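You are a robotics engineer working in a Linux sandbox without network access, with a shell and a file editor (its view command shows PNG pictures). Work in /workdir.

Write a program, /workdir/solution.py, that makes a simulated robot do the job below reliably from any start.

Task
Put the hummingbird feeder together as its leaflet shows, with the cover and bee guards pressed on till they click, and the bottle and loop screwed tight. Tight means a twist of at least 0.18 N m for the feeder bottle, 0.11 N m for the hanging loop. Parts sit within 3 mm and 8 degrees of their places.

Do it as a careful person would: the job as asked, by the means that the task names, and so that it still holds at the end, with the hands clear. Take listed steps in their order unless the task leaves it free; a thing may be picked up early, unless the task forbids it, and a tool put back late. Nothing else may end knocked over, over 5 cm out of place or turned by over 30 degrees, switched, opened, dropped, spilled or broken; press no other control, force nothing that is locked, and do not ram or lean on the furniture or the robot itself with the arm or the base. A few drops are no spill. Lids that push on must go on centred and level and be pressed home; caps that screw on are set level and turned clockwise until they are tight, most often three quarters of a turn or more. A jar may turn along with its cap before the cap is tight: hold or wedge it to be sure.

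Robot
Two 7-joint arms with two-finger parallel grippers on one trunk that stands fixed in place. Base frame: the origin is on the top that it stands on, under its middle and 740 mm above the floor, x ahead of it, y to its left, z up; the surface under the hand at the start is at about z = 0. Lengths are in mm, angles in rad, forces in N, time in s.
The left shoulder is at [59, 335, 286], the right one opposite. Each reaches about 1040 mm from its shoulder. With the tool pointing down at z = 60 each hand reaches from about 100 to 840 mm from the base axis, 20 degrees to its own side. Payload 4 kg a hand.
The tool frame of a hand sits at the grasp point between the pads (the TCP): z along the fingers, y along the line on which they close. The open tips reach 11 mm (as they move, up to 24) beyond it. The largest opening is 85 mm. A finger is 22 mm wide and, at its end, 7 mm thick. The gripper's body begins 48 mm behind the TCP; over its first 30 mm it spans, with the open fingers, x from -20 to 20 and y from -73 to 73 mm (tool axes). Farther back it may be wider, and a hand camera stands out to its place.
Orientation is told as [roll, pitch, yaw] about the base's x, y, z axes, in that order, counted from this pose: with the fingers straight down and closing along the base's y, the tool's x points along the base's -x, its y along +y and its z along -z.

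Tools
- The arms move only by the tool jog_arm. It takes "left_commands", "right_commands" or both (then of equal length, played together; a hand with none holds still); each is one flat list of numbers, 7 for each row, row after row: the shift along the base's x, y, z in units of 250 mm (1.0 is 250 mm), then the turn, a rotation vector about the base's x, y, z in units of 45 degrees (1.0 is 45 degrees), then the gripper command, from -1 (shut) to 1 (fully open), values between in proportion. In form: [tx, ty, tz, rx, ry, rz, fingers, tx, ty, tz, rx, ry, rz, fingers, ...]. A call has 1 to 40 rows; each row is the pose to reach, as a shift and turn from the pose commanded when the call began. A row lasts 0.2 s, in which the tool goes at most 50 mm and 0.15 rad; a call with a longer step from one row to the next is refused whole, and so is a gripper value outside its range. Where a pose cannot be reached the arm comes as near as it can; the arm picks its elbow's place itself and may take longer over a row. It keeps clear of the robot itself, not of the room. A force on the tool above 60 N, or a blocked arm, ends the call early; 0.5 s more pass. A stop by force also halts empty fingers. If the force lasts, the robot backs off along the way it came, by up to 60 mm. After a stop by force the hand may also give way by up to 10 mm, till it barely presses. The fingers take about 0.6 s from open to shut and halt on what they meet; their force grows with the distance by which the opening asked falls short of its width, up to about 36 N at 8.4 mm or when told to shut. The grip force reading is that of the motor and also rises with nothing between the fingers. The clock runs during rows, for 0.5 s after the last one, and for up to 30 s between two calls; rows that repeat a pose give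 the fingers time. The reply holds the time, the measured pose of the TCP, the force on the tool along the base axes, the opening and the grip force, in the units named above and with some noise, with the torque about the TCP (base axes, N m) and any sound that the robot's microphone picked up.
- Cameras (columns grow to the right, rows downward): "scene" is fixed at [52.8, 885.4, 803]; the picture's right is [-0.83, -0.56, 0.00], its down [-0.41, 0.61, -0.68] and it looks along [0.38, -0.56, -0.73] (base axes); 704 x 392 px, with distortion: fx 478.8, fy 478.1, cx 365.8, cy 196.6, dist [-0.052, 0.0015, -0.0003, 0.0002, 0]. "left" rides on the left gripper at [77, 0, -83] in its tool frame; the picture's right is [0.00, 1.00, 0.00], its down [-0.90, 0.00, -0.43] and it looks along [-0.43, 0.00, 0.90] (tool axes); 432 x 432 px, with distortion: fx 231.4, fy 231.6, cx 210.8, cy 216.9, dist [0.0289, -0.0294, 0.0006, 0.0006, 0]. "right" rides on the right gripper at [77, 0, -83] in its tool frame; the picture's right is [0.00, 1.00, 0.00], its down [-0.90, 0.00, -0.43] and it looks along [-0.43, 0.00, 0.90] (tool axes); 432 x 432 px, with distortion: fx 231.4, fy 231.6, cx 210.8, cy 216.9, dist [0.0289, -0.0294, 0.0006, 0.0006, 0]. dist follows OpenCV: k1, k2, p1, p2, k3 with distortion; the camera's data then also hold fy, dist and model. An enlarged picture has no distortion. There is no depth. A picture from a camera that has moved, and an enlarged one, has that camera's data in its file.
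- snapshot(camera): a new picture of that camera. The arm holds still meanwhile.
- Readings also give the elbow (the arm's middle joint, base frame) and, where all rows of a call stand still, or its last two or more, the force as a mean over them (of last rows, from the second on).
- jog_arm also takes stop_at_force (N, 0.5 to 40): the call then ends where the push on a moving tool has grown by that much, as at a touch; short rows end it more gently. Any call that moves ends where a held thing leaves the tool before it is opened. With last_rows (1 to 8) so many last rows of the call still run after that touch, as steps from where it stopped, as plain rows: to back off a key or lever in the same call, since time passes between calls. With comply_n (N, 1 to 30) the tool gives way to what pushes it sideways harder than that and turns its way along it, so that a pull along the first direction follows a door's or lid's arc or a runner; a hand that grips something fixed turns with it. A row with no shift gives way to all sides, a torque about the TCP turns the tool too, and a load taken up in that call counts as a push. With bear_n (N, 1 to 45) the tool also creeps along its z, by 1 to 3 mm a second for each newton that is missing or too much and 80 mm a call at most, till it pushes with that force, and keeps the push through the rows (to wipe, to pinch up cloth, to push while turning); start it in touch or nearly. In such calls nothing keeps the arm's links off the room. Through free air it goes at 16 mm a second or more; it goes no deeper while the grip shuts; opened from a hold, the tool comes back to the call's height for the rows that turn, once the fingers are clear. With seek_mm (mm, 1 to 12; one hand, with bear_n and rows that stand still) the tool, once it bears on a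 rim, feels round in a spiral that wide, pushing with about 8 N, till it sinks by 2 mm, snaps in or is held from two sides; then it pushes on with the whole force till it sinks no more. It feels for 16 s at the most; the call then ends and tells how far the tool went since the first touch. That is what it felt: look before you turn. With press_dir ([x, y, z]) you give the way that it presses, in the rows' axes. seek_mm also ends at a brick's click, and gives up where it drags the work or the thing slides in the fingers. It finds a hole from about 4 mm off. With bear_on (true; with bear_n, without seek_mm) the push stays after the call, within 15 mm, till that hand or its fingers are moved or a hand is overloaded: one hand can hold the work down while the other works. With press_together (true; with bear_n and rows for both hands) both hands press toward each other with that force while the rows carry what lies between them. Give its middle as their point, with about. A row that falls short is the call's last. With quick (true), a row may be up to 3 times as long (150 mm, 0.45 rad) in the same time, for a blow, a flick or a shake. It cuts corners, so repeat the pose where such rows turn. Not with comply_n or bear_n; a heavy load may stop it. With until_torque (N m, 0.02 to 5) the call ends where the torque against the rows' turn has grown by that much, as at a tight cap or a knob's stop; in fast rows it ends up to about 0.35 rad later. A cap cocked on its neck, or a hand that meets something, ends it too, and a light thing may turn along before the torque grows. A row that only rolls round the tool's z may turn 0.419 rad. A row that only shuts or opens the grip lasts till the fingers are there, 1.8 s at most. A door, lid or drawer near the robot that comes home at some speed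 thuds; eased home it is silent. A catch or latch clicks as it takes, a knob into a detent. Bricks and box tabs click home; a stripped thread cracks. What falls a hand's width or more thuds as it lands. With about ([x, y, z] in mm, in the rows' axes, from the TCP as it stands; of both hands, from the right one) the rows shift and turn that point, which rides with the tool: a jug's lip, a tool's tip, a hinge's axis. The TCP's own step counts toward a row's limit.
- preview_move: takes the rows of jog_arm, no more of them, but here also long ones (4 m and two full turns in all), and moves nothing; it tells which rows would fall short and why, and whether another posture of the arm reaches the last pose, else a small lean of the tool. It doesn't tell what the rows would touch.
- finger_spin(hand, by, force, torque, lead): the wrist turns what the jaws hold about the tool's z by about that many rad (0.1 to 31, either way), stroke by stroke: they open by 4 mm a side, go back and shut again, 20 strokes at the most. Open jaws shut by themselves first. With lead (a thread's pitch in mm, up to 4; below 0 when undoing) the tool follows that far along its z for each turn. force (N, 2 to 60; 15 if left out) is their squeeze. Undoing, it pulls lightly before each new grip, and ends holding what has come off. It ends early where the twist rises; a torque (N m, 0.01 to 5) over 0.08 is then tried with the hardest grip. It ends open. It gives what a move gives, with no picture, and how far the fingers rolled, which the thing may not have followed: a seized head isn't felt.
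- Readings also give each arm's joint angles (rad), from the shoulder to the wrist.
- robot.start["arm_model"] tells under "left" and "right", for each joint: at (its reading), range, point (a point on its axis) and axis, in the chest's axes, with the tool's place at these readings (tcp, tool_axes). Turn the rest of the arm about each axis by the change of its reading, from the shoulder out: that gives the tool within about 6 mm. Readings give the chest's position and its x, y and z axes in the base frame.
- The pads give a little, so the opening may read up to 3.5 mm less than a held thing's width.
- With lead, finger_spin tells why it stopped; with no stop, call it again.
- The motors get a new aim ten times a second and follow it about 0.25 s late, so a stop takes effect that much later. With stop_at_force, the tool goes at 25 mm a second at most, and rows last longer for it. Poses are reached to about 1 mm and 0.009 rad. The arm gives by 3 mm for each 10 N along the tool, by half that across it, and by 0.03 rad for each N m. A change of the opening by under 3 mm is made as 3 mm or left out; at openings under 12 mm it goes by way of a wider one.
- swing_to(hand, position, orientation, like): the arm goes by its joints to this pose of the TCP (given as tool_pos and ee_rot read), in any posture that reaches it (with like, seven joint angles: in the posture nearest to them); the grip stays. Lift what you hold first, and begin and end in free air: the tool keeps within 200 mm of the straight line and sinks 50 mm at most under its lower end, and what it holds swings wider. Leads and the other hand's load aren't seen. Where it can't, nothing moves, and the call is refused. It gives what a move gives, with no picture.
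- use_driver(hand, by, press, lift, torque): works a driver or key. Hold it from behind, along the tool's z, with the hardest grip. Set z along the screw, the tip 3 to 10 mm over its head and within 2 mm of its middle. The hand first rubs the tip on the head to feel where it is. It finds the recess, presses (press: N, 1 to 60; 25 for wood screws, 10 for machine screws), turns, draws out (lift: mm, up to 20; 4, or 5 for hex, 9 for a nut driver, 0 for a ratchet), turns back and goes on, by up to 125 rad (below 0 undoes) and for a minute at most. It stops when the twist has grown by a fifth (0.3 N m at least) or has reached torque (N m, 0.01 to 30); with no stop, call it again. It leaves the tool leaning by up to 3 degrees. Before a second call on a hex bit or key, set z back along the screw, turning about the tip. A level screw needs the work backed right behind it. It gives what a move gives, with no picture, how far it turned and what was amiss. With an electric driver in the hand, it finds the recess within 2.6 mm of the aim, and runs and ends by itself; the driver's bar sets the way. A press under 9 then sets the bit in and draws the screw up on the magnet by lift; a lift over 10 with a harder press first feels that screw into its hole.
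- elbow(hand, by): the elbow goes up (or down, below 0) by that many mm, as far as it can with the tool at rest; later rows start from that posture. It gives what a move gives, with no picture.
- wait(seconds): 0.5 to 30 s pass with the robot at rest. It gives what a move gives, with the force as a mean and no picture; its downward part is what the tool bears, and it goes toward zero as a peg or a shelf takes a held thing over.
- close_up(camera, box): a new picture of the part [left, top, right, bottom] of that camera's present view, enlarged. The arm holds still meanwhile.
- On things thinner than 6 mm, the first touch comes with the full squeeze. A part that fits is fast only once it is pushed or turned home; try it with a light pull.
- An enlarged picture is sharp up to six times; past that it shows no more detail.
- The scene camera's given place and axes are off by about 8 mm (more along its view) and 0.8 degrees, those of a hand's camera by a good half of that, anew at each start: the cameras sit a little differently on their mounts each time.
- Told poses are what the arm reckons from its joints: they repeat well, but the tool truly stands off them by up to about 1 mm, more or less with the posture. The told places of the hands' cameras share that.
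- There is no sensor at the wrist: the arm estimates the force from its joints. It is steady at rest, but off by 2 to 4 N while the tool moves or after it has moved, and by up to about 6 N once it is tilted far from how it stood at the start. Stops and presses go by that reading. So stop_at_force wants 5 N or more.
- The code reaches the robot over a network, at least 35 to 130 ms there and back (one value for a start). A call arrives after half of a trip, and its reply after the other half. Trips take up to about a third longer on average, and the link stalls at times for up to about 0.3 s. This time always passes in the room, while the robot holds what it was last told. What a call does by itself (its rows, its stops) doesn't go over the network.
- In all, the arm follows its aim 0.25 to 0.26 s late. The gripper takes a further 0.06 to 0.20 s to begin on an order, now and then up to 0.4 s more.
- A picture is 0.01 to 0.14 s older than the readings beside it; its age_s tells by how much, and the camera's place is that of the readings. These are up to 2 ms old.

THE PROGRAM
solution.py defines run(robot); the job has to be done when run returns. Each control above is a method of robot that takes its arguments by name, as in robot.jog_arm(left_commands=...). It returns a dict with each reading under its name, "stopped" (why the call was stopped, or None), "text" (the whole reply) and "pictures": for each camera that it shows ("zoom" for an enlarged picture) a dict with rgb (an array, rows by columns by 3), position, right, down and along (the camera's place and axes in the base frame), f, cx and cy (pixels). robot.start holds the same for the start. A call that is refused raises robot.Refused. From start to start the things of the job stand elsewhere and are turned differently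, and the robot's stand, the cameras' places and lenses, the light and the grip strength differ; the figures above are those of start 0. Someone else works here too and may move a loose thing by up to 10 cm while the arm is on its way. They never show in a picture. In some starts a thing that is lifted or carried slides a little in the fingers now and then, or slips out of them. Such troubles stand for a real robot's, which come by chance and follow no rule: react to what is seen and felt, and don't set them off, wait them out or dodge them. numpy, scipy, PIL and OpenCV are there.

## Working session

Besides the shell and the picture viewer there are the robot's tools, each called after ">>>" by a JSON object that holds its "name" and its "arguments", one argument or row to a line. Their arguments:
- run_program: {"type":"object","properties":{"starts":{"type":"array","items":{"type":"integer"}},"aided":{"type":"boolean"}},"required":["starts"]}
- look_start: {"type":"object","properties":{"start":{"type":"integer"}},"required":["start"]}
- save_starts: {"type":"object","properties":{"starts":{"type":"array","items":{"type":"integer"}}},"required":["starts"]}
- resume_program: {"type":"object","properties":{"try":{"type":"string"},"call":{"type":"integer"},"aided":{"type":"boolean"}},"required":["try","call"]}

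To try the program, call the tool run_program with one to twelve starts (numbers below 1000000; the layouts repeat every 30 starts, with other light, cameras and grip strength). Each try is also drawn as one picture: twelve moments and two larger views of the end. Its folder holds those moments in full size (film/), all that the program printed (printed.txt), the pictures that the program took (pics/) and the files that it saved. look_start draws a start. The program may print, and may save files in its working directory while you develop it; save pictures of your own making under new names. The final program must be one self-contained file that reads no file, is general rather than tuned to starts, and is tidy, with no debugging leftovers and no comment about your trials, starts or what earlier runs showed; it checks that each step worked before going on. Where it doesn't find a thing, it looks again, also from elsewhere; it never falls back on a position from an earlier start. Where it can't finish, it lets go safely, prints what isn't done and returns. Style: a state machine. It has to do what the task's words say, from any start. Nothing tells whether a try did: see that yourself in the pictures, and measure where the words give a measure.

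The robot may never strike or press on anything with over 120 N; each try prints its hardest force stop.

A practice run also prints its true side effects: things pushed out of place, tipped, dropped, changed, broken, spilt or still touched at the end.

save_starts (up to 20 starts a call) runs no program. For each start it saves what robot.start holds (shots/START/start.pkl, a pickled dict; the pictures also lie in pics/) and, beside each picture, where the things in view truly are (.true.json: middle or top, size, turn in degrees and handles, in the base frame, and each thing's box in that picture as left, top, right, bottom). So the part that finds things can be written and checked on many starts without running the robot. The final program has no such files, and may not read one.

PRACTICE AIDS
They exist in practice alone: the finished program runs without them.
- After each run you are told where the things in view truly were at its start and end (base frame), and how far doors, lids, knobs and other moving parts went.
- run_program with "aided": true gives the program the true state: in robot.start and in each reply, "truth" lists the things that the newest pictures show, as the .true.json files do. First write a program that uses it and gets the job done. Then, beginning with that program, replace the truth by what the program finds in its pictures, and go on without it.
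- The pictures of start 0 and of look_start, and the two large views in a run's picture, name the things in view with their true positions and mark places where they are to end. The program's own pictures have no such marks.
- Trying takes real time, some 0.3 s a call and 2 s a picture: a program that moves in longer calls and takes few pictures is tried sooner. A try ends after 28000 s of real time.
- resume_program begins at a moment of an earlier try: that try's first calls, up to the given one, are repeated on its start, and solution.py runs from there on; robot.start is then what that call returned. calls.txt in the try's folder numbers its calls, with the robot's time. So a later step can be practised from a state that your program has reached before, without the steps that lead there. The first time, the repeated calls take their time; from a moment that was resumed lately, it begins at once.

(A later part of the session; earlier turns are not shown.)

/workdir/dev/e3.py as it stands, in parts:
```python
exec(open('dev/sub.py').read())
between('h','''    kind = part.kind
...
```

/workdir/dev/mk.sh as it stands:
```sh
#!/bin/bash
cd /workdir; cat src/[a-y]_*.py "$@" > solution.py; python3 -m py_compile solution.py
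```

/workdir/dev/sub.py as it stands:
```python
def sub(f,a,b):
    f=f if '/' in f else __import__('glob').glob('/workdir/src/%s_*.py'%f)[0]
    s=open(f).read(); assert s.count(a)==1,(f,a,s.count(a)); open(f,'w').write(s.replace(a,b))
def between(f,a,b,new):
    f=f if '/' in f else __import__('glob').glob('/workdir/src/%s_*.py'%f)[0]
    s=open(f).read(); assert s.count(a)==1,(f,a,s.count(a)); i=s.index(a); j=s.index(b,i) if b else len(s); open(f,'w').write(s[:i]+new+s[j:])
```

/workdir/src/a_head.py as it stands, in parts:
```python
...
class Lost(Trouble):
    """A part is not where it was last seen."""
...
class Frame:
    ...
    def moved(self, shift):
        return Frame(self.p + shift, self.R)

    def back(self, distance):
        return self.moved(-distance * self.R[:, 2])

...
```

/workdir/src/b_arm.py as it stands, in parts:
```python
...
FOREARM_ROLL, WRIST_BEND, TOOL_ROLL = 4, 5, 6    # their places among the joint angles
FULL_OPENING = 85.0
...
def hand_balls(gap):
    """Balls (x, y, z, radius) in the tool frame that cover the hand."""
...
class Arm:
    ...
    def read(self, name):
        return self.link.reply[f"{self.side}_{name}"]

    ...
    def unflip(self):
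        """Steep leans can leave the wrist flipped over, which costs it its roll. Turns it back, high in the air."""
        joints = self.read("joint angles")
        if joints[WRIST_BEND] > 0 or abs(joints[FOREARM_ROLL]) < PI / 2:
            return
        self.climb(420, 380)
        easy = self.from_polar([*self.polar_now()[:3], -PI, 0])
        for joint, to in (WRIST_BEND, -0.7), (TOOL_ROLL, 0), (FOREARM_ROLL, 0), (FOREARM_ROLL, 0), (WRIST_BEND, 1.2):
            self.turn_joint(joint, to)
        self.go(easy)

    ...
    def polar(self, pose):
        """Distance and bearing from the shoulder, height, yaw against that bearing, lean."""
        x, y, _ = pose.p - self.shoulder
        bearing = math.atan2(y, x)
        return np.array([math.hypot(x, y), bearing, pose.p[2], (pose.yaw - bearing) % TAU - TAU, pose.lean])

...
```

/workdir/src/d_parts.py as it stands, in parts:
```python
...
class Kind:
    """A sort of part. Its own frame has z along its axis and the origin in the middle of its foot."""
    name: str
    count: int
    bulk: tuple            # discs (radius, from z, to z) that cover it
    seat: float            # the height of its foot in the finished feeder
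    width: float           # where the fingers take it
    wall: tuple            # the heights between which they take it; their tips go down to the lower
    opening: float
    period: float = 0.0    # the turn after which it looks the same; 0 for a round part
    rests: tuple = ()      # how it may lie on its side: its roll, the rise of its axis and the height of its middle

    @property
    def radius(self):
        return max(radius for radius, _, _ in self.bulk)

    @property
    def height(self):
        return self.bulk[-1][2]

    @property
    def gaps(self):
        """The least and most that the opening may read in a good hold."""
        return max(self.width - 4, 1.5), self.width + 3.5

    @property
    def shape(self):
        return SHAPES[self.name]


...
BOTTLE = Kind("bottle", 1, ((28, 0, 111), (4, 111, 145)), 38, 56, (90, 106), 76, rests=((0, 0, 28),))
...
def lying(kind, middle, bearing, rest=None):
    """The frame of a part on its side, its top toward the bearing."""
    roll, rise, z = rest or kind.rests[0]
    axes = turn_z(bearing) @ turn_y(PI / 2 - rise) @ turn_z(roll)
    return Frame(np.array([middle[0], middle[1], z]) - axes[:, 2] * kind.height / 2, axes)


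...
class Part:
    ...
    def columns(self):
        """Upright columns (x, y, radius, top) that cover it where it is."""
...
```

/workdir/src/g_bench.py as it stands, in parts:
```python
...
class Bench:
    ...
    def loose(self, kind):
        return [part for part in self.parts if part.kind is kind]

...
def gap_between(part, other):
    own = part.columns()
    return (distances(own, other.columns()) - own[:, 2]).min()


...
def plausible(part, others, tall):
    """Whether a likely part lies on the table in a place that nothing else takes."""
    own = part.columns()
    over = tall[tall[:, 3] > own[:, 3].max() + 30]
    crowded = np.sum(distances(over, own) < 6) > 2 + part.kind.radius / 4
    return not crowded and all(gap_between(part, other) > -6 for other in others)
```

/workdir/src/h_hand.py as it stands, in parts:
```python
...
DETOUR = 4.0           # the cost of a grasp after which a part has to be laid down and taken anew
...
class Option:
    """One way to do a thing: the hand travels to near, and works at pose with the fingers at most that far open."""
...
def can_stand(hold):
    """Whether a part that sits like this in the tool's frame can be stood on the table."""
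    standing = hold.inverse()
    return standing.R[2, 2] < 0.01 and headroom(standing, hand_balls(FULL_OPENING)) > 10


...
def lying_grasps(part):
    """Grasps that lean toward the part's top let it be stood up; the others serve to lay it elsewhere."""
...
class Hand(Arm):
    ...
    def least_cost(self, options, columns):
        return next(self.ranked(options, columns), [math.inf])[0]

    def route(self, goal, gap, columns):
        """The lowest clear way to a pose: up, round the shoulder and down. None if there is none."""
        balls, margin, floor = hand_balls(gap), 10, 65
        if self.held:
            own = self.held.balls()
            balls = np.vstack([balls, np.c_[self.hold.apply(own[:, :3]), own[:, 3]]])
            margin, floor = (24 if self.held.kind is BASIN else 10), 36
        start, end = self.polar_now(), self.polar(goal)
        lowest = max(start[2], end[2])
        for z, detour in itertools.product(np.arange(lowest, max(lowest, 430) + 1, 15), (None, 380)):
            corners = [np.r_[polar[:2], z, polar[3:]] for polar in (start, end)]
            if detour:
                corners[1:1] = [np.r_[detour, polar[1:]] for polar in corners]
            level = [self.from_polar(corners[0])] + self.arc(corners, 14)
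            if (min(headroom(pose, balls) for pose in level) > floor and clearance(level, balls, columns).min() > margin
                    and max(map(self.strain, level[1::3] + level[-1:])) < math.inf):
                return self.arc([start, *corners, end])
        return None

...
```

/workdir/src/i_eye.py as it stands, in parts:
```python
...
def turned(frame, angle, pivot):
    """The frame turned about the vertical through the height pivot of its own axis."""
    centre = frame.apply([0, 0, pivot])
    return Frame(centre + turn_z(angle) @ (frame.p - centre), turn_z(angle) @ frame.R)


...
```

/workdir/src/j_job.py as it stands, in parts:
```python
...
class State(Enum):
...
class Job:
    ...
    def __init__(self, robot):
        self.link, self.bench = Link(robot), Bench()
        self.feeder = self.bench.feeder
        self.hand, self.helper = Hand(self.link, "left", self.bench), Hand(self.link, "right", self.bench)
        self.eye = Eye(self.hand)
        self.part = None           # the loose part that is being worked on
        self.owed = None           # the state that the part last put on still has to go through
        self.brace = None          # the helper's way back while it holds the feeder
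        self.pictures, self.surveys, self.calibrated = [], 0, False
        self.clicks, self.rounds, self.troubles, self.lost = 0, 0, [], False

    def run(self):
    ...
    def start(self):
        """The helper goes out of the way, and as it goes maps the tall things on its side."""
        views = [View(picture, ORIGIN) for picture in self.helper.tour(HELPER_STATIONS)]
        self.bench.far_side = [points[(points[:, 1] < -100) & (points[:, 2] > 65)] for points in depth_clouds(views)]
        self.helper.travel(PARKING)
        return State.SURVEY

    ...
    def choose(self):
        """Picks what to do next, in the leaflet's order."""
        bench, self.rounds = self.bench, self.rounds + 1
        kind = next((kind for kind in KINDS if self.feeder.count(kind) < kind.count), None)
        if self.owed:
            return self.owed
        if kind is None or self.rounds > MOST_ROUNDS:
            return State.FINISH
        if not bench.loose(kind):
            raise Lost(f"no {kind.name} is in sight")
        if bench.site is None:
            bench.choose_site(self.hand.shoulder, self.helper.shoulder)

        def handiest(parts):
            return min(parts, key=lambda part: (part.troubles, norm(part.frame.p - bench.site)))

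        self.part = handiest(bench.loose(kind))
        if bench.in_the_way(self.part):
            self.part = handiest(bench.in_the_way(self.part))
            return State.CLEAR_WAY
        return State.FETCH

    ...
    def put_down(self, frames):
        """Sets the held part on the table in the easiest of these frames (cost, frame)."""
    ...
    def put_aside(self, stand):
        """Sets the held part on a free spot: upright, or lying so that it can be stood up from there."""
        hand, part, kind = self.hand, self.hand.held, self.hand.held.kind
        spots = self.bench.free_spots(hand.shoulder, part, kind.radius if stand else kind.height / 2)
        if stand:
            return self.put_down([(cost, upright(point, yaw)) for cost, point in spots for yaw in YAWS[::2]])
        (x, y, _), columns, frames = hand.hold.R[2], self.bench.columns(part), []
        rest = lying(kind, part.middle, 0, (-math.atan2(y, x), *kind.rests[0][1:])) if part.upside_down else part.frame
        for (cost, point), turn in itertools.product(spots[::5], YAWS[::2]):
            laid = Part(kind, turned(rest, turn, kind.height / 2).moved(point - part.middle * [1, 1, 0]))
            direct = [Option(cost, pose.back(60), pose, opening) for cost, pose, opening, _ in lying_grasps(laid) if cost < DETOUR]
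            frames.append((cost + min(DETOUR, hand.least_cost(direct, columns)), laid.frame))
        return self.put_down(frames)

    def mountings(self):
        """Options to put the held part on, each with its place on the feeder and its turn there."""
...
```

```bash
cd /workdir && cat > /tmp/e.py <<'EOF'
exec(open('dev/sub.py').read())
sub('b','(WRIST_BEND, -0.7), (TOOL_ROLL, 0), (FOREARM_ROLL, 0), (FOREARM_ROLL, 0), (WRIST_BEND, 1.2)','(WRIST_BEND, -0.6), (TOOL_ROLL, 0), (FOREARM_ROLL, 0), (WRIST_BEND, 1.2)')
sub('h','hand_balls(FULL_OPENING)) > 10','hand_balls(FULL_OPENING)) > 6')
sub('h','''        lowest = max(start[2], end[2])
''','''        lowest = max(start[2], end[2])
        steep = max(start[4], end[4]) > 0.7 and abs(end[3] - start[3]) > 1    # turning like that would flip the wrist
''')
sub('h','''            corners = [np.r_[polar[:2], z, polar[3:]] for polar in (start, end)]
            if detour:
                corners[1:1] = [np.r_[detour, polar[1:]] for polar in corners]
''','''            corners = [np.r_[polar[:2], z, polar[3:]] for polar in (start, end)]
            corners[1:1] = [np.r_[detour or polar[0], polar[1:4], 0 if steep else polar[4]] for polar in corners]
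''')
sub('g','all(gap_between(part, other) > -6 for other in others)','all(gap_between(part, other) > -overhang for other in others)')
sub('g','''    own = part.columns()
    over =''','''    own, overhang = part.columns(), 16 if part.kind is BOTTLE else 6
    over =''')
sub('j','''            raise Lost(f"no {kind.name} is in sight")
''','''            self.misses += 1
            if self.misses % 3 != 2 or not bench.loose(BOTTLE) or bench.site is None:
                raise Lost(f"no {kind.name} is in sight")
            self.part = bench.loose(BOTTLE)[0]    # it may lie over a small part
            return State.CLEAR_WAY
''')
sub('j','''        self.clicks, self.rounds, self.troubles, self.lost = 0, 0, [], False
''','''        self.clicks = self.rounds = self.misses = 0
        self.troubles, self.lost = [], False
''')
between('j','''            laid = Part(kind, turned(rest''','''        return self.put_down(frames)''','''            laid = Part(kind, turned(rest, turn, kind.height / 2).moved(point - part.middle * [1, 1, 0]))
            settled = Part(kind, lying(kind, point, laid.bearing, kind.rests[-1]))
            direct = [Option(cost, pose.back(60), pose, opening)
                      for cost, pose, opening, _ in lying_grasps(settled) if cost < DETOUR]
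            frames.append((cost + min(DETOUR, hand.least_cost(direct, columns)), laid.frame))
''')
sub('d','# how it may lie on its side: its roll, the rise of its axis and the height of its middle','# how it may lie (roll, rise of its axis, height of its middle); set down, it settles to the last')
EOF
python3 /tmp/e.py; dev/mk.sh dev/tail.py; rm -rf dev/src_043; cp -r src dev/src_043
```

```text
(no output)
```

>>> {"name": "run_program", "arguments": {
  "starts": [8,13,16,17,19,20,21,22,23,24,25,26],
  "aided": true
}}

```text
start 8: the program ran to its end; ended at 1050 s after 650 calls; force stops 0; side effects: none; picture: runs/044_start8/film.png
truly, at the start (base frame, mm): feeder basin middle [252.0, 299.0, 12.0], turned -90.0 degrees; perch ring middle [164.0, 127.0, 12.0], turned -180.0 degrees; feeder flower middle [362.0, 41.0, 5.0], turned 81.0 degrees; feeder flower middle [188.0, 438.0, 5.0], turned 157.0 degrees; feeder flower middle [288.0, 135.0, 5.0], turned 42.0 degrees; feeder flower middle [496.0, 140.0, 5.0], turned 101.0 degrees; ant moat middle [375.0, 428.0, 11.0], turned -104.0 degrees; feeder cover middle [60.0, 451.0, 17.0], turned -88.0 degrees; bee guard middle [148.0, 356.0, 7.0], turned -96.0 degrees; bee guard middle [377.0, 122.0, 7.0], turned 167.0 degrees; bee guard middle [345.0, 86.0, 7.0], turned -70.0 degrees; bee guard middle [282.0, 14.0, 7.0], turned 73.0 degrees; feeder bottle middle [394.0, 309.0, 28.0], turned -136.0 degrees; hanging loop middle [433.0, -13.0, 10.0], turned -98.0 degrees; sealing ring middle [335.0, -70.0, 5.0], turned -90.0 degrees; medium fountain tier middle [360.0, -170.0, 14.0], turned -90.0 degrees
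truly, at the end (base frame, mm): feeder basin middle [490.0, 18.0, 12.0], turned -167.0 degrees; perch ring middle [490.0, 19.0, 26.0], turned 173.0 degrees; feeder flower middle [488.0, -23.0, 33.0], turned 17.0 degrees; feeder flower middle [493.0, 60.0, 33.0], turned 13.0 degrees; feeder flower middle [532.0, 16.0, 33.0], turned -6.0 degrees; feeder flower middle [450.0, 21.0, 33.0], turned 9.0 degrees; ant moat middle [490.0, 19.0, 160.0], turned 9.0 degrees; feeder cover middle [490.0, 18.0, 34.0], turned 86.0 degrees; bee guard middle [449.0, 21.0, 42.0], turned -111.0 degrees; bee guard middle [493.0, 59.0, 42.0], turned 122.0 degrees; bee guard middle [487.0, -23.0, 42.0], turned -117.0 degrees; bee guard middle [531.0, 16.0, 42.0], turned 129.0 degrees; feeder bottle middle [490.0, 18.0, 110.0], turned -153.0 degrees; hanging loop middle [490.0, 18.0, 192.0], turned 79.0 degrees; lid middle [720.0, -20.0, 354.0], turned 170.0 degrees; salad oil bottle middle [720.0, -20.0, 259.0], turned 170.0 degrees
truly, parts that move: spinner crank turns from 0 (shut) to 360 (open) degrees: 0 at the start, 0 to 0 on the way, 0 at the end
[144 228s] mount: the left hand finds no clear pose within reach
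[481 736s] the bottle is tight at 0.41 N m
[638 1029s] the hanging loop is tight at 0.26 N m
[650 1050s] the feeder is put together

start 13: the program ran to its end; ended at 1039 s after 651 calls; force stops 0; side effects: none; picture: runs/044_start13/film.png
truly, at the start (base frame, mm): feeder basin middle [312.0, 392.0, 12.0], turned -71.0 degrees; perch ring middle [148.0, 172.0, 12.0], turned -79.0 degrees; feeder flower middle [441.0, 449.0, 5.0], turned -30.0 degrees; feeder flower middle [374.0, 221.0, 5.0], turned -120.0 degrees; feeder flower middle [606.0, 200.0, 5.0], turned -66.0 degrees; feeder flower middle [417.0, 117.0, 5.0], turned -125.0 degrees; ant moat middle [195.0, 312.0, 11.0], turned -81.0 degrees; feeder cover middle [125.0, 512.0, 17.0], turned 30.0 degrees; bee guard middle [478.0, 383.0, 7.0], turned 38.0 degrees; bee guard middle [512.0, 426.0, 7.0], turned 5.0 degrees; bee guard middle [293.0, 7.0, 7.0], turned -76.0 degrees; bee guard middle [424.0, 192.0, 7.0], turned -129.0 degrees; feeder bottle middle [396.0, 527.0, 28.0], turned 171.0 degrees; hanging loop middle [488.0, 616.0, 10.0], turned 118.0 degrees; feeder leaflet middle [634.0, 460.0, 133.0], turned -90.0 degrees; sealing ring middle [385.0, -20.0, 5.0], turned -90.0 degrees
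truly, at the end (base frame, mm): feeder basin middle [417.0, 331.0, 12.0], turned -117.0 degrees; perch ring middle [417.0, 331.0, 26.0], turned -79.0 degrees; feeder flower middle [376.0, 322.0, 33.0], turned -122.0 degrees; feeder flower middle [407.0, 371.0, 33.0], turned -108.0 degrees; feeder flower middle [426.0, 290.0, 33.0], turned -36.0 degrees; feeder flower middle [457.0, 340.0, 33.0], turned -128.0 degrees; ant moat middle [416.0, 332.0, 160.0], turned 3.0 degrees; feeder cover middle [417.0, 331.0, 34.0], turned -78.0 degrees; bee guard middle [457.0, 340.0, 42.0], turned 22.0 degrees; bee guard middle [408.0, 371.0, 42.0], turned -73.0 degrees; bee guard middle [425.0, 291.0, 42.0], turned -39.0 degrees; bee guard middle [377.0, 323.0, 42.0], turned -132.0 degrees; feeder bottle middle [417.0, 331.0, 110.0], turned -87.0 degrees; hanging loop middle [417.0, 331.0, 192.0], turned -161.0 degrees; feeder leaflet middle [634.0, 460.0, 133.0], turned -90.0 degrees
truly, parts that move: spinner crank turns from 0 (shut) to 360 (open) degrees: 0 at the start, 0 to 0 on the way, 0 at the end
[428 636s] the bottle is tight at 0.33 N m
[476 708s] fetch: the hanging loop is not where it was
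[640 1020s] the hanging loop is tight at 0.25 N m
[651 1039s] the feeder is put together

start 16: the program ran to its end; ended at 1930 s after 1370 calls; force stops 0; side effects: none; picture: runs/044_start16/film.png
truly, at the start (base frame, mm): feeder basin middle [220.0, 91.0, 12.0], turned -77.0 degrees; perch ring middle [157.0, -85.0, 12.0], turned -90.0 degrees; feeder flower middle [329.0, -170.0, 5.0], turned 63.0 degrees; feeder flower middle [313.0, 190.0, 5.0], turned 90.0 degrees; feeder flower middle [300.0, -54.0, 5.0], turned -132.0 degrees; feeder flower middle [440.0, -250.0, 5.0], turned -163.0 degrees; ant moat middle [394.0, 132.0, 11.0], turned -98.0 degrees; feeder cover middle [239.0, 314.0, 17.0], turned 102.0 degrees; bee guard middle [332.0, 130.0, 7.0], turned 59.0 degrees; bee guard middle [322.0, 21.0, 7.0], turned 7.0 degrees; bee guard middle [360.0, -124.0, 7.0], turned -98.0 degrees; bee guard middle [386.0, -181.0, 7.0], turned 99.0 degrees; feeder bottle middle [410.0, 361.0, 28.0], turned -99.0 degrees; hanging loop middle [58.0, 95.0, 10.0], turned 88.0 degrees; feeder leaflet middle [577.0, 178.0, 133.0], turned -91.0 degrees; lid middle [720.0, -220.0, 354.0], turned 170.0 degrees
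truly, at the end (base frame, mm): perch ring middle [290.0, 45.0, 26.0], turned -35.0 degrees; feeder flower middle [311.0, 80.0, 33.0], turned 147.0 degrees; feeder flower middle [255.0, 68.0, 33.0], turned 70.0 degrees; feeder flower middle [324.0, 22.0, 33.0], turned -95.0 degrees; feeder flower middle [267.0, 10.0, 33.0], turned -142.0 degrees; ant moat middle [394.0, 132.0, 11.0], turned -98.0 degrees; feeder cover middle [290.0, 45.0, 34.0], turned 57.0 degrees; bee guard middle [312.0, 79.0, 42.0], turned 73.0 degrees; bee guard middle [267.0, 11.0, 42.0], turned 4.0 degrees; bee guard middle [255.0, 68.0, 42.0], turned 169.0 degrees; bee guard middle [324.0, 23.0, 42.0], turned 97.0 degrees; feeder bottle middle [290.0, 45.0, 111.0], turned -113.0 degrees; hanging loop middle [58.0, 95.0, 10.0], turned 88.0 degrees; feeder leaflet middle [577.0, 178.0, 133.0], turned -91.0 degrees; topping cup middle [310.0, -645.0, 17.0], turned -90.0 degrees; fountain base middle [248.0, -520.0, 44.0], turned -90.0 degrees
truly, parts that move: spinner crank turns from 0 (shut) to 360 (open) degrees: 0 at the start, 0 to 0 on the way, 0 at the end
[428 609s] tighten: the right hand cannot get at the feeder
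[457 647s] tighten: the right hand cannot get at the feeder
[530 755s] tighten: the right hand cannot get at the feeder
[559 791s] tighten: the right hand cannot get at the feeder
[632 898s] tighten: the right hand cannot get at the feeder
[661 934s] tighten: the right hand cannot get at the feeder
[734 1038s] tighten: the right hand cannot get at the feeder
[763 1075s] tighten: the right hand cannot get at the feeder
[836 1181s] tighten: the right hand cannot get at the feeder
[865 1217s] tighten: the right hand cannot get at the feeder
[939 1324s] tighten: the right hand cannot get at the feeder
[969 1362s] tighten: the right hand cannot get at the feeder
[1036 1462s] tighten: the right hand cannot get at the feeder
[1071 1508s] tighten: the right hand cannot get at the feeder
[1139 1604s] tighten: the right hand cannot get at the feeder
[1168 1641s] tighten: the right hand cannot get at the feeder
[1235 1741s] tighten: the right hand cannot get at the feeder
[1264 1778s] tighten: the right hand cannot get at the feeder
[1337 1888s] tighten: the right hand cannot get at the feeder
[1366 1925s] tighten: the right hand cannot get at the feeder
[1370 1930s] not done: ant moat, hanging loop, tighten the bottle

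start 17: the program ran to its end; ended at 1219 s after 821 calls; force stops 0; side effects: none; picture: runs/044_start17/film.png
truly, at the start (base frame, mm): feeder basin middle [325.0, 328.0, 12.0], turned 166.0 degrees; perch ring middle [179.0, 139.0, 12.0], turned -174.0 degrees; feeder flower middle [292.0, 494.0, 5.0], turned -165.0 degrees; feeder flower middle [350.0, 605.0, 5.0], turned -54.0 degrees; feeder flower middle [302.0, 74.0, 5.0], turned 104.0 degrees; feeder flower middle [406.0, 122.0, 5.0], turned 166.0 degrees; ant moat middle [202.0, 391.0, 11.0], turned 118.0 degrees; feeder cover middle [145.0, 545.0, 17.0], turned 131.0 degrees; bee guard middle [435.0, 331.0, 7.0], turned -90.0 degrees; bee guard middle [450.0, 392.0, 7.0], turned 134.0 degrees; bee guard middle [325.0, 224.0, 7.0], turned -56.0 degrees; feeder bottle middle [418.0, 475.0, 28.0], turned 155.0 degrees; hanging loop middle [377.0, 214.0, 10.0], turned -12.0 degrees; sealing ring middle [385.0, -20.0, 5.0], turned -90.0 degrees; medium fountain tier middle [410.0, -120.0, 14.0], turned -90.0 degrees; fountain bowl middle [265.0, -85.0, 14.0], turned -90.0 degrees
truly, at the end (base frame, mm): feeder basin middle [544.0, 34.0, 12.0], turned 101.0 degrees; perch ring middle [544.0, 33.0, 26.0], turned 168.0 degrees; feeder flower middle [584.0, 27.0, 33.0], turned 169.0 degrees; feeder flower middle [503.0, 41.0, 33.0], turned -169.0 degrees; feeder flower middle [537.0, -6.0, 33.0], turned 79.0 degrees; feeder flower middle [551.0, 75.0, 33.0], turned 124.0 degrees; ant moat middle [544.0, 34.0, 160.0], turned 56.0 degrees; feeder cover middle [544.0, 34.0, 34.0], turned -10.0 degrees; bee guard middle [504.0, 41.0, 42.0], turned 108.0 degrees; bee guard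 middle [585.0, 27.0, 42.0], turned 49.0 degrees; bee guard middle [537.0, -6.0, 42.0], turned -138.0 degrees; bee guard middle [552.0, 74.0, 42.0], turned -121.0 degrees; feeder bottle middle [544.0, 34.0, 110.0], turned -46.0 degrees; hanging loop middle [544.0, 34.0, 192.0], turned 77.0 degrees; salad oil bottle middle [770.0, 30.0, 259.0], turned 170.0 degrees; spinner crank middle [764.0, -150.0, 288.0], turned to 0.0 degrees (shut 0.0, open 360.0)
truly, parts that move: spinner crank turns from 0 (shut) to 360 (open) degrees: 0 at the start, 0 to 0 on the way, 0 at the end
[174 257s] mount: the cover does not go into its place
[231 343s] mount: the cover does not go into its place
[490 673s] mount: the bottle has slipped out of the fingers
[587 839s] the bottle is tight at 0.40 N m
[643 920s] fetch: the hanging loop is not where it was
[810 1202s] the hanging loop is tight at 0.30 N m
[821 1219s] the feeder is put together

start 19: the program ran to its end; ended at 1126 s after 723 calls; force stops 0; side effects: none; picture: runs/044_start19/film.png
truly, at the start (base frame, mm): feeder basin middle [246.0, 367.0, 12.0], turned 179.0 degrees; perch ring middle [213.0, 206.0, 12.0], turned -96.0 degrees; feeder flower middle [300.0, 537.0, 5.0], turned -167.0 degrees; feeder flower middle [400.0, 170.0, 5.0], turned -121.0 degrees; feeder flower middle [466.0, 432.0, 5.0], turned -97.0 degrees; feeder flower middle [410.0, 262.0, 5.0], turned 69.0 degrees; ant moat middle [388.0, 457.0, 11.0], turned -179.0 degrees; feeder cover middle [187.0, 524.0, 17.0], turned 116.0 degrees; bee guard middle [495.0, 388.0, 7.0], turned 147.0 degrees; bee guard middle [343.0, 372.0, 7.0], turned -28.0 degrees; bee guard middle [458.0, 241.0, 7.0], turned 80.0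 degrees; bee guard middle [293.0, 83.0, 7.0], turned -118.0 degrees; feeder bottle middle [445.0, 582.0, 28.0], turned -81.0 degrees; hanging loop middle [498.0, 333.0, 10.0], turned 122.0 degrees; feeder leaflet middle [634.0, 460.0, 133.0], turned -90.0 degrees; sealing ring middle [385.0, -20.0, 5.0], turned -90.0 degrees
truly, at the end (base frame, mm): feeder basin middle [490.0, 88.0, 12.0], turned -64.0 degrees; perch ring middle [490.0, 88.0, 26.0], turned 86.0 degrees; feeder flower middle [448.0, 89.0, 33.0], turned -93.0 degrees; feeder flower middle [492.0, 130.0, 33.0], turned 13.0 degrees; feeder flower middle [531.0, 86.0, 33.0], turned -57.0 degrees; feeder flower middle [487.0, 47.0, 33.0], turned 170.0 degrees; ant moat middle [490.0, 88.0, 160.0], turned 24.0 degrees; feeder cover middle [490.0, 88.0, 34.0], turned 177.0 degrees; bee guard middle [531.0, 86.0, 42.0], turned -109.0 degrees; bee guard middle [488.0, 47.0, 42.0], turned 98.0 degrees; bee guard middle [492.0, 129.0, 42.0], turned -164.0 degrees; bee guard middle [449.0, 90.0, 42.0], turned 60.0 degrees; feeder bottle middle [490.0, 88.0, 110.0], turned 62.0 degrees; hanging loop middle [490.0, 88.0, 192.0], turned 168.0 degrees; salad oil bottle middle [770.0, 30.0, 259.0], turned 170.0 degrees; sealing ring middle [385.0, -20.0, 5.0], turned -90.0 degrees
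truly, parts that move: spinner crank turns from 0 (shut) to 360 (open) degrees: 0 at the start, 0 to 0 on the way, 0 at the end
[320 431s] fetch: the left hand finds no clear pose within reach
[330 444s] fetch: the fingers did not get a good hold of the bee guard
[362 484s] fetch: the bee guard is not where it was
[499 728s] the bottle is tight at 0.34 N m
[533 785s] fetch: the hanging loop is not where it was
[573 847s] fetch: the left hand finds no clear pose within reach
[712 1107s] the hanging loop is tight at 0.29 N m
[723 1126s] the feeder is put together

start 20: the program ran to its end; ended at 2043 s after 1266 calls; force stops 0; side effects: none; picture: runs/044_start20/film.png
truly, at the start (base frame, mm): feeder basin middle [268.0, 171.0, 12.0], turned -70.0 degrees; perch ring middle [253.0, 2.0, 12.0], turned -84.0 degrees; feeder flower middle [175.0, -142.0, 5.0], turned 175.0 degrees; feeder flower middle [102.0, 98.0, 5.0], turned -90.0 degrees; feeder flower middle [416.0, 88.0, 5.0], turned -129.0 degrees; feeder flower middle [395.0, -96.0, 5.0], turned -28.0 degrees; ant moat middle [420.0, 280.0, 11.0], turned -20.0 degrees; feeder cover middle [200.0, 396.0, 17.0], turned -122.0 degrees; bee guard middle [462.0, -159.0, 7.0], turned -6.0 degrees; bee guard middle [163.0, 118.0, 7.0], turned 174.0 degrees; bee guard middle [366.0, 51.0, 7.0], turned -113.0 degrees; bee guard middle [443.0, 221.0, 7.0], turned 78.0 degrees; feeder bottle middle [409.0, 412.0, 28.0], turned 118.0 degrees; hanging loop middle [448.0, -23.0, 10.0], turned 19.0 degrees; feeder leaflet middle [584.0, 260.0, 133.0], turned -90.0 degrees; sealing ring middle [335.0, -220.0, 5.0], turned -90.0 degrees
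truly, at the end (base frame, mm): perch ring middle [354.0, 160.0, 26.0], turned -157.0 degrees; feeder flower middle [391.0, 178.0, 33.0], turned 87.0 degrees; feeder flower middle [337.0, 197.0, 33.0], turned -128.0 degrees; feeder flower middle [317.0, 143.0, 33.0], turned 137.0 degrees; feeder flower middle [372.0, 122.0, 33.0], turned -77.0 degrees; ant moat middle [354.0, 160.0, 160.0], turned -149.0 degrees; feeder cover middle [354.0, 160.0, 34.0], turned 115.0 degrees; bee guard middle [371.0, 123.0, 42.0], turned 54.0 degrees; bee guard middle [392.0, 177.0, 42.0], turned 119.0 degrees; bee guard middle [317.0, 143.0, 42.0], turned 158.0 degrees; bee guard middle [337.0, 197.0, 42.0], turned 178.0 degrees; feeder bottle middle [354.0, 160.0, 110.0], turned 40.0 degrees; hanging loop middle [354.0, 160.0, 192.0], turned -29.0 degrees; feeder leaflet middle [584.0, 260.0, 133.0], turned -90.0 degrees; topping cup middle [310.0, -595.0, 17.0], turned -90.0 degrees; topping cup middle [390.0, -595.0, 17.0], turned -90.0 degrees
truly, parts that move: spinner crank turns from 0 (shut) to 360 (open) degrees: 0 at the start, 0 to 0 on the way, 0 at the end
[264 363s] mount: the flower has slipped out of the fingers
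[363 507s] fetch: the left hand finds no clear pose within reach
[542 804s] the bottle is tight at 0.34 N m
[598 897s] mount: the hanging loop has slipped out of the fingers
[642 964s] fetch: the left hand finds no clear pose within reach
[645 970s] fetch: the left hand finds no clear pose within reach
[683 1017s] fetch: the left hand finds no clear pose within reach
[683 1017s] fetch: the left hand finds no clear pose within reach
[725 1094s] fetch: the hanging loop is not where it was
[767 1168s] fetch: the hanging loop is not where it was
[805 1218s] fetch: the left hand finds no clear pose within reach
[805 1218s] fetch: the left hand finds no clear pose within reach
[847 1302s] fetch: the hanging loop is not where it was
[888 1377s] fetch: the hanging loop is not where it was
[926 1426s] fetch: the left hand finds no clear pose within reach
[926 1426s] fetch: the left hand finds no clear pose within reach
[964 1491s] fetch: the left hand finds no clear pose within reach
[964 1491s] fetch: the left hand finds no clear pose within reach
[1028 1619s] fetch: the hanging loop has slipped out of the fingers
[1095 1729s] mount: the hanging loop has slipped out of the fingers
[1255 2024s] the hanging loop is tight at 0.27 N m
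[1266 2043s] the feeder is put together

start 21: the program ran to its end; ended at 388 s after 273 calls; force stops 0; side effects: feeder perch is still touched; picture: runs/044_start21/film.png
truly, at the start (base frame, mm): feeder basin middle [259.0, 183.0, 12.0], turned -91.0 degrees; perch ring middle [200.0, 33.0, 12.0], turned -88.0 degrees; feeder flower middle [318.0, -89.0, 5.0], turned 119.0 degrees; feeder flower middle [449.0, 90.0, 5.0], turned 71.0 degrees; feeder flower middle [128.0, -98.0, 5.0], turned 116.0 degrees; feeder flower middle [338.0, -19.0, 5.0], turned 169.0 degrees; ant moat middle [85.0, 178.0, 11.0], turned -108.0 degrees; feeder cover middle [258.0, 431.0, 17.0], turned 14.0 degrees; bee guard middle [535.0, 70.0, 7.0], turned -105.0 degrees; bee guard middle [502.0, -24.0, 7.0], turned 102.0 degrees; bee guard middle [387.0, 185.0, 7.0], turned 4.0 degrees; bee guard middle [301.0, 53.0, 7.0], turned -81.0 degrees; feeder bottle middle [369.0, 290.0, 28.0], turned -159.0 degrees; hanging loop middle [450.0, 226.0, 10.0], turned 119.0 degrees; lid middle [720.0, -120.0, 354.0], turned 170.0 degrees; sealing ring middle [335.0, -170.0, 5.0], turned -90.0 degrees
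truly, at the end (base frame, mm): feeder basin middle [341.0, 98.0, 12.0], turned -89.0 degrees; perch ring middle [140.0, 43.0, 12.0], turned -89.0 degrees; feeder flower middle [318.0, -89.0, 5.0], turned 119.0 degrees; feeder flower middle [449.0, 90.0, 5.0], turned 71.0 degrees; feeder flower middle [128.0, -98.0, 5.0], turned 116.0 degrees; feeder flower middle [338.0, -19.0, 5.0], turned 169.0 degrees; ant moat middle [85.0, 178.0, 11.0], turned -108.0 degrees; feeder cover middle [341.0, 98.0, 34.0], turned -60.0 degrees; bee guard middle [535.0, 70.0, 7.0], turned -105.0 degrees; bee guard middle [502.0, -24.0, 7.0], turned 102.0 degrees; bee guard middle [387.0, 185.0, 7.0], turned 4.0 degrees; bee guard middle [244.0, -83.0, 7.0], turned -111.0 degrees; feeder bottle middle [369.0, 290.0, 28.0], turned -159.0 degrees; hanging loop middle [450.0, 226.0, 10.0], turned 119.0 degrees; fountain bowl middle [215.0, -235.0, 14.0], turned -90.0 degrees; sealing ring middle [335.0, -170.0, 5.0], turned -90.0 degrees
truly, parts that move: spinner crank turns from 0 (shut) to 360 (open) degrees: 0 at the start, 0 to 0 on the way, 0 at the end
[188 268s] mount: the cover does not go into its place
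[227 313s] fetch: the perch ring is not where it was
[273 388s] mount: the left hand finds no clear pose within reach
[273 388s] recover: the left hand finds no clear pose within reach
[273 388s] recover: the left hand finds no clear pose within reach
[273 388s] recover: the left hand finds no clear pose within reach
[273 388s] recover: the left hand finds no clear pose within reach
[273 388s] recover: the left hand finds no clear pose within reach
[273 388s] recover: the left hand finds no clear pose within reach
[273 388s] recover: the left hand finds no clear pose within reach
[273 388s] recover: the left hand finds no clear pose within reach
[273 388s] recover: the left hand finds no clear pose within reach
[273 388s] recover: the left hand finds no clear pose within reach
[273 388s] recover: the left hand finds no clear pose within reach
[273 388s] recover: the left hand finds no clear pose within reach
[273 388s] recover: the left hand finds no clear pose within reach
[273 388s] recover: the left hand finds no clear pose within reach
[273 388s] recover: the left hand finds no clear pose within reach
[273 388s] recover: the left hand finds no clear pose within reach
[273 388s] recover: the left hand finds no clear pose within reach
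[273 388s] finish: the left hand finds no clear pose within reach
[273 388s] not done: perch ring, flower, bee guard, bottle, ant moat, hanging loop

start 22: the program ran to its end; ended at 2126 s after 1421 calls; force stops 0; side effects: none; picture: runs/044_start22/film.png
truly, at the start (base frame, mm): feeder basin middle [213.0, 275.0, 12.0], turned -180.0 degrees; perch ring middle [252.0, 122.0, 12.0], turned -87.0 degrees; feeder flower middle [399.0, 145.0, 5.0], turned 164.0 degrees; feeder flower middle [319.0, -27.0, 5.0], turned -147.0 degrees; feeder flower middle [522.0, 63.0, 5.0], turned -23.0 degrees; feeder flower middle [412.0, 267.0, 5.0], turned -16.0 degrees; ant moat middle [353.0, 341.0, 11.0], turned 157.0 degrees; feeder cover middle [118.0, 475.0, 17.0], turned -168.0 degrees; bee guard middle [382.0, 0.0, 7.0], turned -106.0 degrees; bee guard middle [151.0, -45.0, 7.0], turned -131.0 degrees; bee guard middle [447.0, 332.0, 7.0], turned 142.0 degrees; bee guard middle [468.0, 69.0, 7.0], turned -117.0 degrees; feeder bottle middle [413.0, 507.0, 28.0], turned -105.0 degrees; hanging loop middle [113.0, 118.0, 10.0], turned 133.0 degrees; feeder leaflet middle [584.0, 360.0, 133.0], turned -90.0 degrees; sealing ring middle [335.0, -120.0, 5.0], turned -90.0 degrees
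truly, at the end (base frame, mm): feeder basin middle [530.0, -84.0, 12.0], turned -130.0 degrees; perch ring middle [530.0, -84.0, 26.0], turned -41.0 degrees; feeder flower middle [556.0, -53.0, 33.0], turned -52.0 degrees; feeder flower middle [562.0, -111.0, 33.0], turned -61.0 degrees; feeder flower middle [498.0, -57.0, 33.0], turned 77.0 degrees; feeder flower middle [504.0, -115.0, 33.0], turned 23.0 degrees; ant moat middle [353.0, 341.0, 11.0], turned 157.0 degrees; feeder cover middle [530.0, -84.0, 34.0], turned 140.0 degrees; bee guard middle [503.0, -115.0, 42.0], turned -41.0 degrees; bee guard middle [556.0, -53.0, 42.0], turned -36.0 degrees; bee guard middle [498.0, -58.0, 42.0], turned 104.0 degrees; bee guard middle [561.0, -110.0, 42.0], turned -82.0 degrees; feeder bottle middle [530.0, -84.0, 111.0], turned -25.0 degrees; hanging loop middle [113.0, 118.0, 10.0], turned 133.0 degrees; salad oil bottle middle [720.0, -70.0, 259.0], turned 170.0 degrees; lettuce leaf middle [770.0, 35.0, 172.0], turned 5.0 degrees
truly, parts that move: spinner crank turns from 0 (shut) to 360 (open) degrees: 0 at the start, 0 to 0 on the way, 0 at the end
[174 286s] mount: the cover does not go into its place
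[473 720s] tighten: the right hand cannot get at the feeder
[503 762s] tighten: the right hand cannot get at the feeder
[576 872s] tighten: the right hand cannot get at the feeder
[606 912s] tighten: the right hand cannot get at the feeder
[679 1026s] tighten: the right hand cannot get at the feeder
[708 1064s] tighten: the right hand cannot get at the feeder
[781 1174s] tighten: the right hand cannot get at the feeder
[811 1216s] tighten: the right hand cannot get at the feeder
[884 1323s] tighten: the right hand cannot get at the feeder
[920 1374s] tighten: the right hand cannot get at the feeder
[993 1484s] tighten: the right hand cannot get at the feeder
[1023 1526s] tighten: the right hand cannot get at the feeder
[1097 1635s] tighten: the right hand cannot get at the feeder
[1127 1677s] tighten: the right hand cannot get at the feeder
[1200 1791s] tighten: the right hand cannot get at the feeder
[1235 1843s] tighten: the right hand cannot get at the feeder
[1308 1954s] tighten: the right hand cannot get at the feeder
[1343 2005s] tighten: the right hand cannot get at the feeder
[1417 2120s] tighten: the right hand cannot get at the feeder
[1421 2126s] not done: ant moat, hanging loop, tighten the bottle

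start 23: the program ran to its end; ended at 886 s after 584 calls; force stops 0; side effects: none; picture: runs/044_start23/film.png
truly, at the start (base frame, mm): feeder basin middle [251.0, 413.0, 12.0], turned -95.0 degrees; perch ring middle [240.0, 198.0, 12.0], turned -15.0 degrees; feeder flower middle [394.0, 244.0, 5.0], turned -110.0 degrees; feeder flower middle [356.0, 482.0, 5.0], turned -171.0 degrees; feeder flower middle [547.0, 123.0, 5.0], turned 172.0 degrees; feeder flower middle [129.0, 456.0, 5.0], turned 174.0 degrees; ant moat middle [265.0, 661.0, 11.0], turned 71.0 degrees; feeder cover middle [133.0, 568.0, 17.0], turned -159.0 degrees; bee guard middle [250.0, 519.0, 7.0], turned -123.0 degrees; bee guard middle [411.0, 391.0, 7.0], turned -40.0 degrees; bee guard middle [416.0, 464.0, 7.0], turned -155.0 degrees; bee guard middle [345.0, 401.0, 7.0], turned -119.0 degrees; feeder bottle middle [385.0, 589.0, 28.0], turned 90.0 degrees; hanging loop middle [360.0, 343.0, 10.0], turned 76.0 degrees; feeder leaflet middle [589.0, 499.0, 133.0], turned -90.0 degrees; sealing ring middle [335.0, 30.0, 5.0], turned -90.0 degrees
truly, at the end (base frame, mm): feeder basin middle [462.0, 131.0, 12.0], turned 120.0 degrees; perch ring middle [461.0, 131.0, 26.0], turned -89.0 degrees; feeder flower middle [502.0, 134.0, 33.0], turned 179.0 degrees; feeder flower middle [420.0, 129.0, 33.0], turned 103.0 degrees; feeder flower middle [459.0, 173.0, 33.0], turned 86.0 degrees; feeder flower middle [465.0, 91.0, 33.0], turned 39.0 degrees; ant moat middle [462.0, 132.0, 160.0], turned 71.0 degrees; feeder cover middle [462.0, 131.0, 34.0], turned 3.0 degrees; bee guard middle [502.0, 133.0, 42.0], turned 62.0 degrees; bee guard middle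 [464.0, 90.0, 42.0], turned -172.0 degrees; bee guard middle [421.0, 129.0, 42.0], turned -32.0 degrees; bee guard middle [459.0, 172.0, 42.0], turned 109.0 degrees; feeder bottle middle [462.0, 131.0, 110.0], turned 175.0 degrees; hanging loop middle [462.0, 131.0, 192.0], turned -180.0 degrees; sealing ring middle [335.0, 30.0, 5.0], turned -90.0 degrees; medium fountain tier middle [360.0, -70.0, 14.0], turned -90.0 degrees
truly, parts that move: spinner crank turns from 0 (shut) to 360 (open) degrees: 0 at the start, 0 to 0 on the way, 0 at the end
[434 610s] the bottle is tight at 0.39 N m
[573 868s] the hanging loop is tight at 0.25 N m
[584 886s] the feeder is put together

start 24: the program ran to its end; ended at 937 s after 625 calls; force stops 0; side effects: none; picture: runs/044_start24/film.png
truly, at the start (base frame, mm): feeder basin middle [185.0, 337.0, 12.0], turned -99.0 degrees; perch ring middle [127.0, 138.0, 12.0], turned 103.0 degrees; feeder flower middle [461.0, 105.0, 5.0], turned 20.0 degrees; feeder flower middle [459.0, -3.0, 5.0], turned 91.0 degrees; feeder flower middle [342.0, 279.0, 5.0], turned 3.0 degrees; feeder flower middle [345.0, 169.0, 5.0], turned -86.0 degrees; ant moat middle [359.0, 385.0, 11.0], turned 0.0 degrees; feeder cover middle [226.0, 499.0, 17.0], turned 74.0 degrees; bee guard middle [479.0, 536.0, 7.0], turned -175.0 degrees; bee guard middle [399.0, 303.0, 7.0], turned -91.0 degrees; bee guard middle [372.0, 229.0, 7.0], turned 44.0 degrees; bee guard middle [358.0, 327.0, 7.0], turned 58.0 degrees; feeder bottle middle [371.0, 501.0, 28.0], turned 91.0 degrees; hanging loop middle [337.0, 623.0, 10.0], turned -84.0 degrees; sealing ring middle [385.0, -20.0, 5.0], turned -90.0 degrees; feeder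 leaflet middle [633.0, 447.0, 133.0], turned -88.0 degrees
truly, at the end (base frame, mm): feeder basin middle [451.0, 120.0, 12.0], turned -68.0 degrees; perch ring middle [450.0, 119.0, 26.0], turned -165.0 degrees; feeder flower middle [439.0, 160.0, 33.0], turned 115.0 degrees; feeder flower middle [411.0, 109.0, 33.0], turned 139.0 degrees; feeder flower middle [464.0, 81.0, 33.0], turned 4.0 degrees; feeder flower middle [491.0, 131.0, 33.0], turned -52.0 degrees; ant moat middle [451.0, 120.0, 160.0], turned 57.0 degrees; feeder cover middle [451.0, 120.0, 34.0], turned 16.0 degrees; bee guard middle [490.0, 132.0, 42.0], turned 143.0 degrees; bee guard middle [439.0, 159.0, 42.0], turned -105.0 degrees; bee guard middle [463.0, 81.0, 42.0], turned 45.0 degrees; bee guard middle [412.0, 108.0, 42.0], turned -29.0 degrees; feeder bottle middle [451.0, 120.0, 110.0], turned -66.0 degrees; hanging loop middle [451.0, 120.0, 192.0], turned -1.0 degrees; lid middle [770.0, 30.0, 354.0], turned 170.0 degrees; salad oil bottle middle [770.0, 30.0, 259.0], turned 170.0 degrees
truly, parts that move: spinner crank turns from 0 (shut) to 360 (open) degrees: 0 at the start, 0 to 0 on the way, 0 at the end
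[433 600s] the bottle is tight at 0.35 N m
[466 651s] fetch: the hanging loop is not where it was
[614 920s] the hanging loop is tight at 0.27 N m
[625 937s] the feeder is put together

start 25: the program ran to its end; ended at 1104 s after 709 calls; force stops 0; side effects: none; picture: runs/044_start25/film.png
truly, at the start (base frame, mm): feeder basin middle [201.0, 343.0, 12.0], turned -68.0 degrees; perch ring middle [217.0, 107.0, 12.0], turned -3.0 degrees; feeder flower middle [527.0, 154.0, 5.0], turned -31.0 degrees; feeder flower middle [337.0, 234.0, 5.0], turned 179.0 degrees; feeder flower middle [372.0, 22.0, 5.0], turned -21.0 degrees; feeder flower middle [360.0, 180.0, 5.0], turned 130.0 degrees; ant moat middle [334.0, 539.0, 11.0], turned -96.0 degrees; feeder cover middle [156.0, 513.0, 17.0], turned -102.0 degrees; bee guard middle [492.0, -21.0, 7.0], turned -99.0 degrees; bee guard middle [307.0, 289.0, 7.0], turned -65.0 degrees; bee guard middle [229.0, 219.0, 7.0], turned -117.0 degrees; bee guard middle [445.0, 197.0, 7.0], turned 77.0 degrees; feeder bottle middle [400.0, 410.0, 28.0], turned -139.0 degrees; hanging loop middle [444.0, 292.0, 10.0], turned -67.0 degrees; feeder leaflet middle [584.0, 410.0, 133.0], turned -90.0 degrees; sealing ring middle [335.0, -70.0, 5.0], turned -90.0 degrees
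truly, at the end (base frame, mm): feeder basin middle [407.0, 80.0, 12.0], turned 113.0 degrees; perch ring middle [406.0, 81.0, 26.0], turned -165.0 degrees; feeder flower middle [367.0, 67.0, 33.0], turned -137.0 degrees; feeder flower middle [447.0, 92.0, 33.0], turned 18.0 degrees; feeder flower middle [419.0, 40.0, 33.0], turned -151.0 degrees; feeder flower middle [395.0, 119.0, 33.0], turned -48.0 degrees; ant moat middle [407.0, 80.0, 160.0], turned -172.0 degrees; feeder cover middle [407.0, 80.0, 34.0], turned 17.0 degrees; bee guard middle [368.0, 68.0, 42.0], turned 111.0 degrees; bee guard middle [395.0, 119.0, 42.0], turned 133.0 degrees; bee guard middle [419.0, 41.0, 42.0], turned 127.0 degrees; bee guard middle [446.0, 92.0, 42.0], turned -131.0 degrees; feeder bottle middle [407.0, 80.0, 110.0], turned 144.0 degrees; hanging loop middle [407.0, 80.0, 192.0], turned 75.0 degrees; lid middle [720.0, -20.0, 354.0], turned 170.0 degrees; salad oil bottle middle [720.0, -20.0, 259.0], turned 170.0 degrees
truly, parts that move: spinner crank turns from 0 (shut) to 360 (open) degrees: 0 at the start, 0 to 0 on the way, 0 at the end
[451 654s] the bottle is tight at 0.36 N m
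[484 707s] fetch: the hanging loop is not where it was
[645 1006s] tighten: the right hand cannot get at the feeder
[698 1086s] the hanging loop is tight at 0.25 N m
[709 1104s] the feeder is put together

start 26: the program ran to its end; ended at 1920 s after 1361 calls; force stops 0; side effects: none; picture: runs/044_start26/film.png
truly, at the start (base frame, mm): feeder basin middle [232.0, 211.0, 12.0], turned 78.0 degrees; perch ring middle [203.0, -27.0, 12.0], turned -121.0 degrees; feeder flower middle [426.0, 125.0, 5.0], turned -134.0 degrees; feeder flower middle [447.0, 314.0, 5.0], turned 101.0 degrees; feeder flower middle [348.0, 203.0, 5.0], turned 33.0 degrees; feeder flower middle [402.0, -62.0, 5.0], turned -26.0 degrees; ant moat middle [414.0, 422.0, 11.0], turned 68.0 degrees; feeder cover middle [190.0, 368.0, 17.0], turned 0.0 degrees; bee guard middle [307.0, 118.0, 7.0], turned 38.0 degrees; bee guard middle [382.0, -135.0, 7.0], turned -89.0 degrees; bee guard middle [111.0, 114.0, 7.0], turned 103.0 degrees; bee guard middle [454.0, 63.0, 7.0], turned 35.0 degrees; feeder bottle middle [241.0, 467.0, 28.0], turned -14.0 degrees; hanging loop middle [451.0, 201.0, 10.0], turned 125.0 degrees; sealing ring middle [335.0, -170.0, 5.0], turned -90.0 degrees; feeder leaflet middle [584.0, 310.0, 133.0], turned -90.0 degrees
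truly, at the end (base frame, mm): feeder basin middle [393.0, -2.0, 12.0], turned 128.0 degrees; perch ring middle [392.0, -2.0, 26.0], turned 3.0 degrees; feeder flower middle [396.0, -43.0, 33.0], turned -86.0 degrees; feeder flower middle [352.0, -6.0, 33.0], turned -91.0 degrees; feeder flower middle [389.0, 40.0, 33.0], turned 79.0 degrees; feeder flower middle [434.0, 2.0, 33.0], turned 53.0 degrees; ant moat middle [414.0, 422.0, 11.0], turned 68.0 degrees; feeder cover middle [393.0, -2.0, 34.0], turned 4.0 degrees; bee guard middle [352.0, -5.0, 42.0], turned 102.0 degrees; bee guard middle [396.0, -43.0, 42.0], turned -8.0 degrees; bee guard middle [434.0, 1.0, 42.0], turned -178.0 degrees; bee guard middle [390.0, 39.0, 42.0], turned 115.0 degrees; feeder bottle middle [393.0, -2.0, 111.0], turned -32.0 degrees; hanging loop middle [451.0, 201.0, 10.0], turned 125.0 degrees; lid middle [720.0, -120.0, 354.0], turned 170.0 degrees; salad oil bottle middle [720.0, -120.0, 259.0], turned 170.0 degrees
truly, parts that move: spinner crank turns from 0 (shut) to 360 (open) degrees: 0 at the start, 0 to 0 on the way, 0 at the end
[413 592s] tighten: the right hand cannot get at the feeder
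[443 632s] tighten: the right hand cannot get at the feeder
[516 735s] tighten: the right hand cannot get at the feeder
[545 772s] tighten: the right hand cannot get at the feeder
[618 878s] tighten: the right hand cannot get at the feeder
[647 915s] tighten: the right hand cannot get at the feeder
[721 1024s] tighten: the right hand cannot get at the feeder
[750 1061s] tighten: the right hand cannot get at the feeder
[823 1166s] tighten: the right hand cannot get at the feeder
[852 1204s] tighten: the right hand cannot get at the feeder
[919 1301s] tighten: the right hand cannot get at the feeder
[948 1339s] tighten: the right hand cannot get at the feeder
[1021 1450s] tighten: the right hand cannot get at the feeder
[1050 1486s] tighten: the right hand cannot get at the feeder
[1123 1589s] tighten: the right hand cannot get at the feeder
[1153 1627s] tighten: the right hand cannot get at the feeder
[1226 1734s] tighten: the right hand cannot get at the feeder
[1255 1771s] tighten: the right hand cannot get at the feeder
[1328 1877s] tighten: the right hand cannot get at the feeder
[1357 1915s] tighten: the right hand cannot get at the feeder
[1361 1920s] not done: ant moat, hanging loop, tighten the bottle
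```

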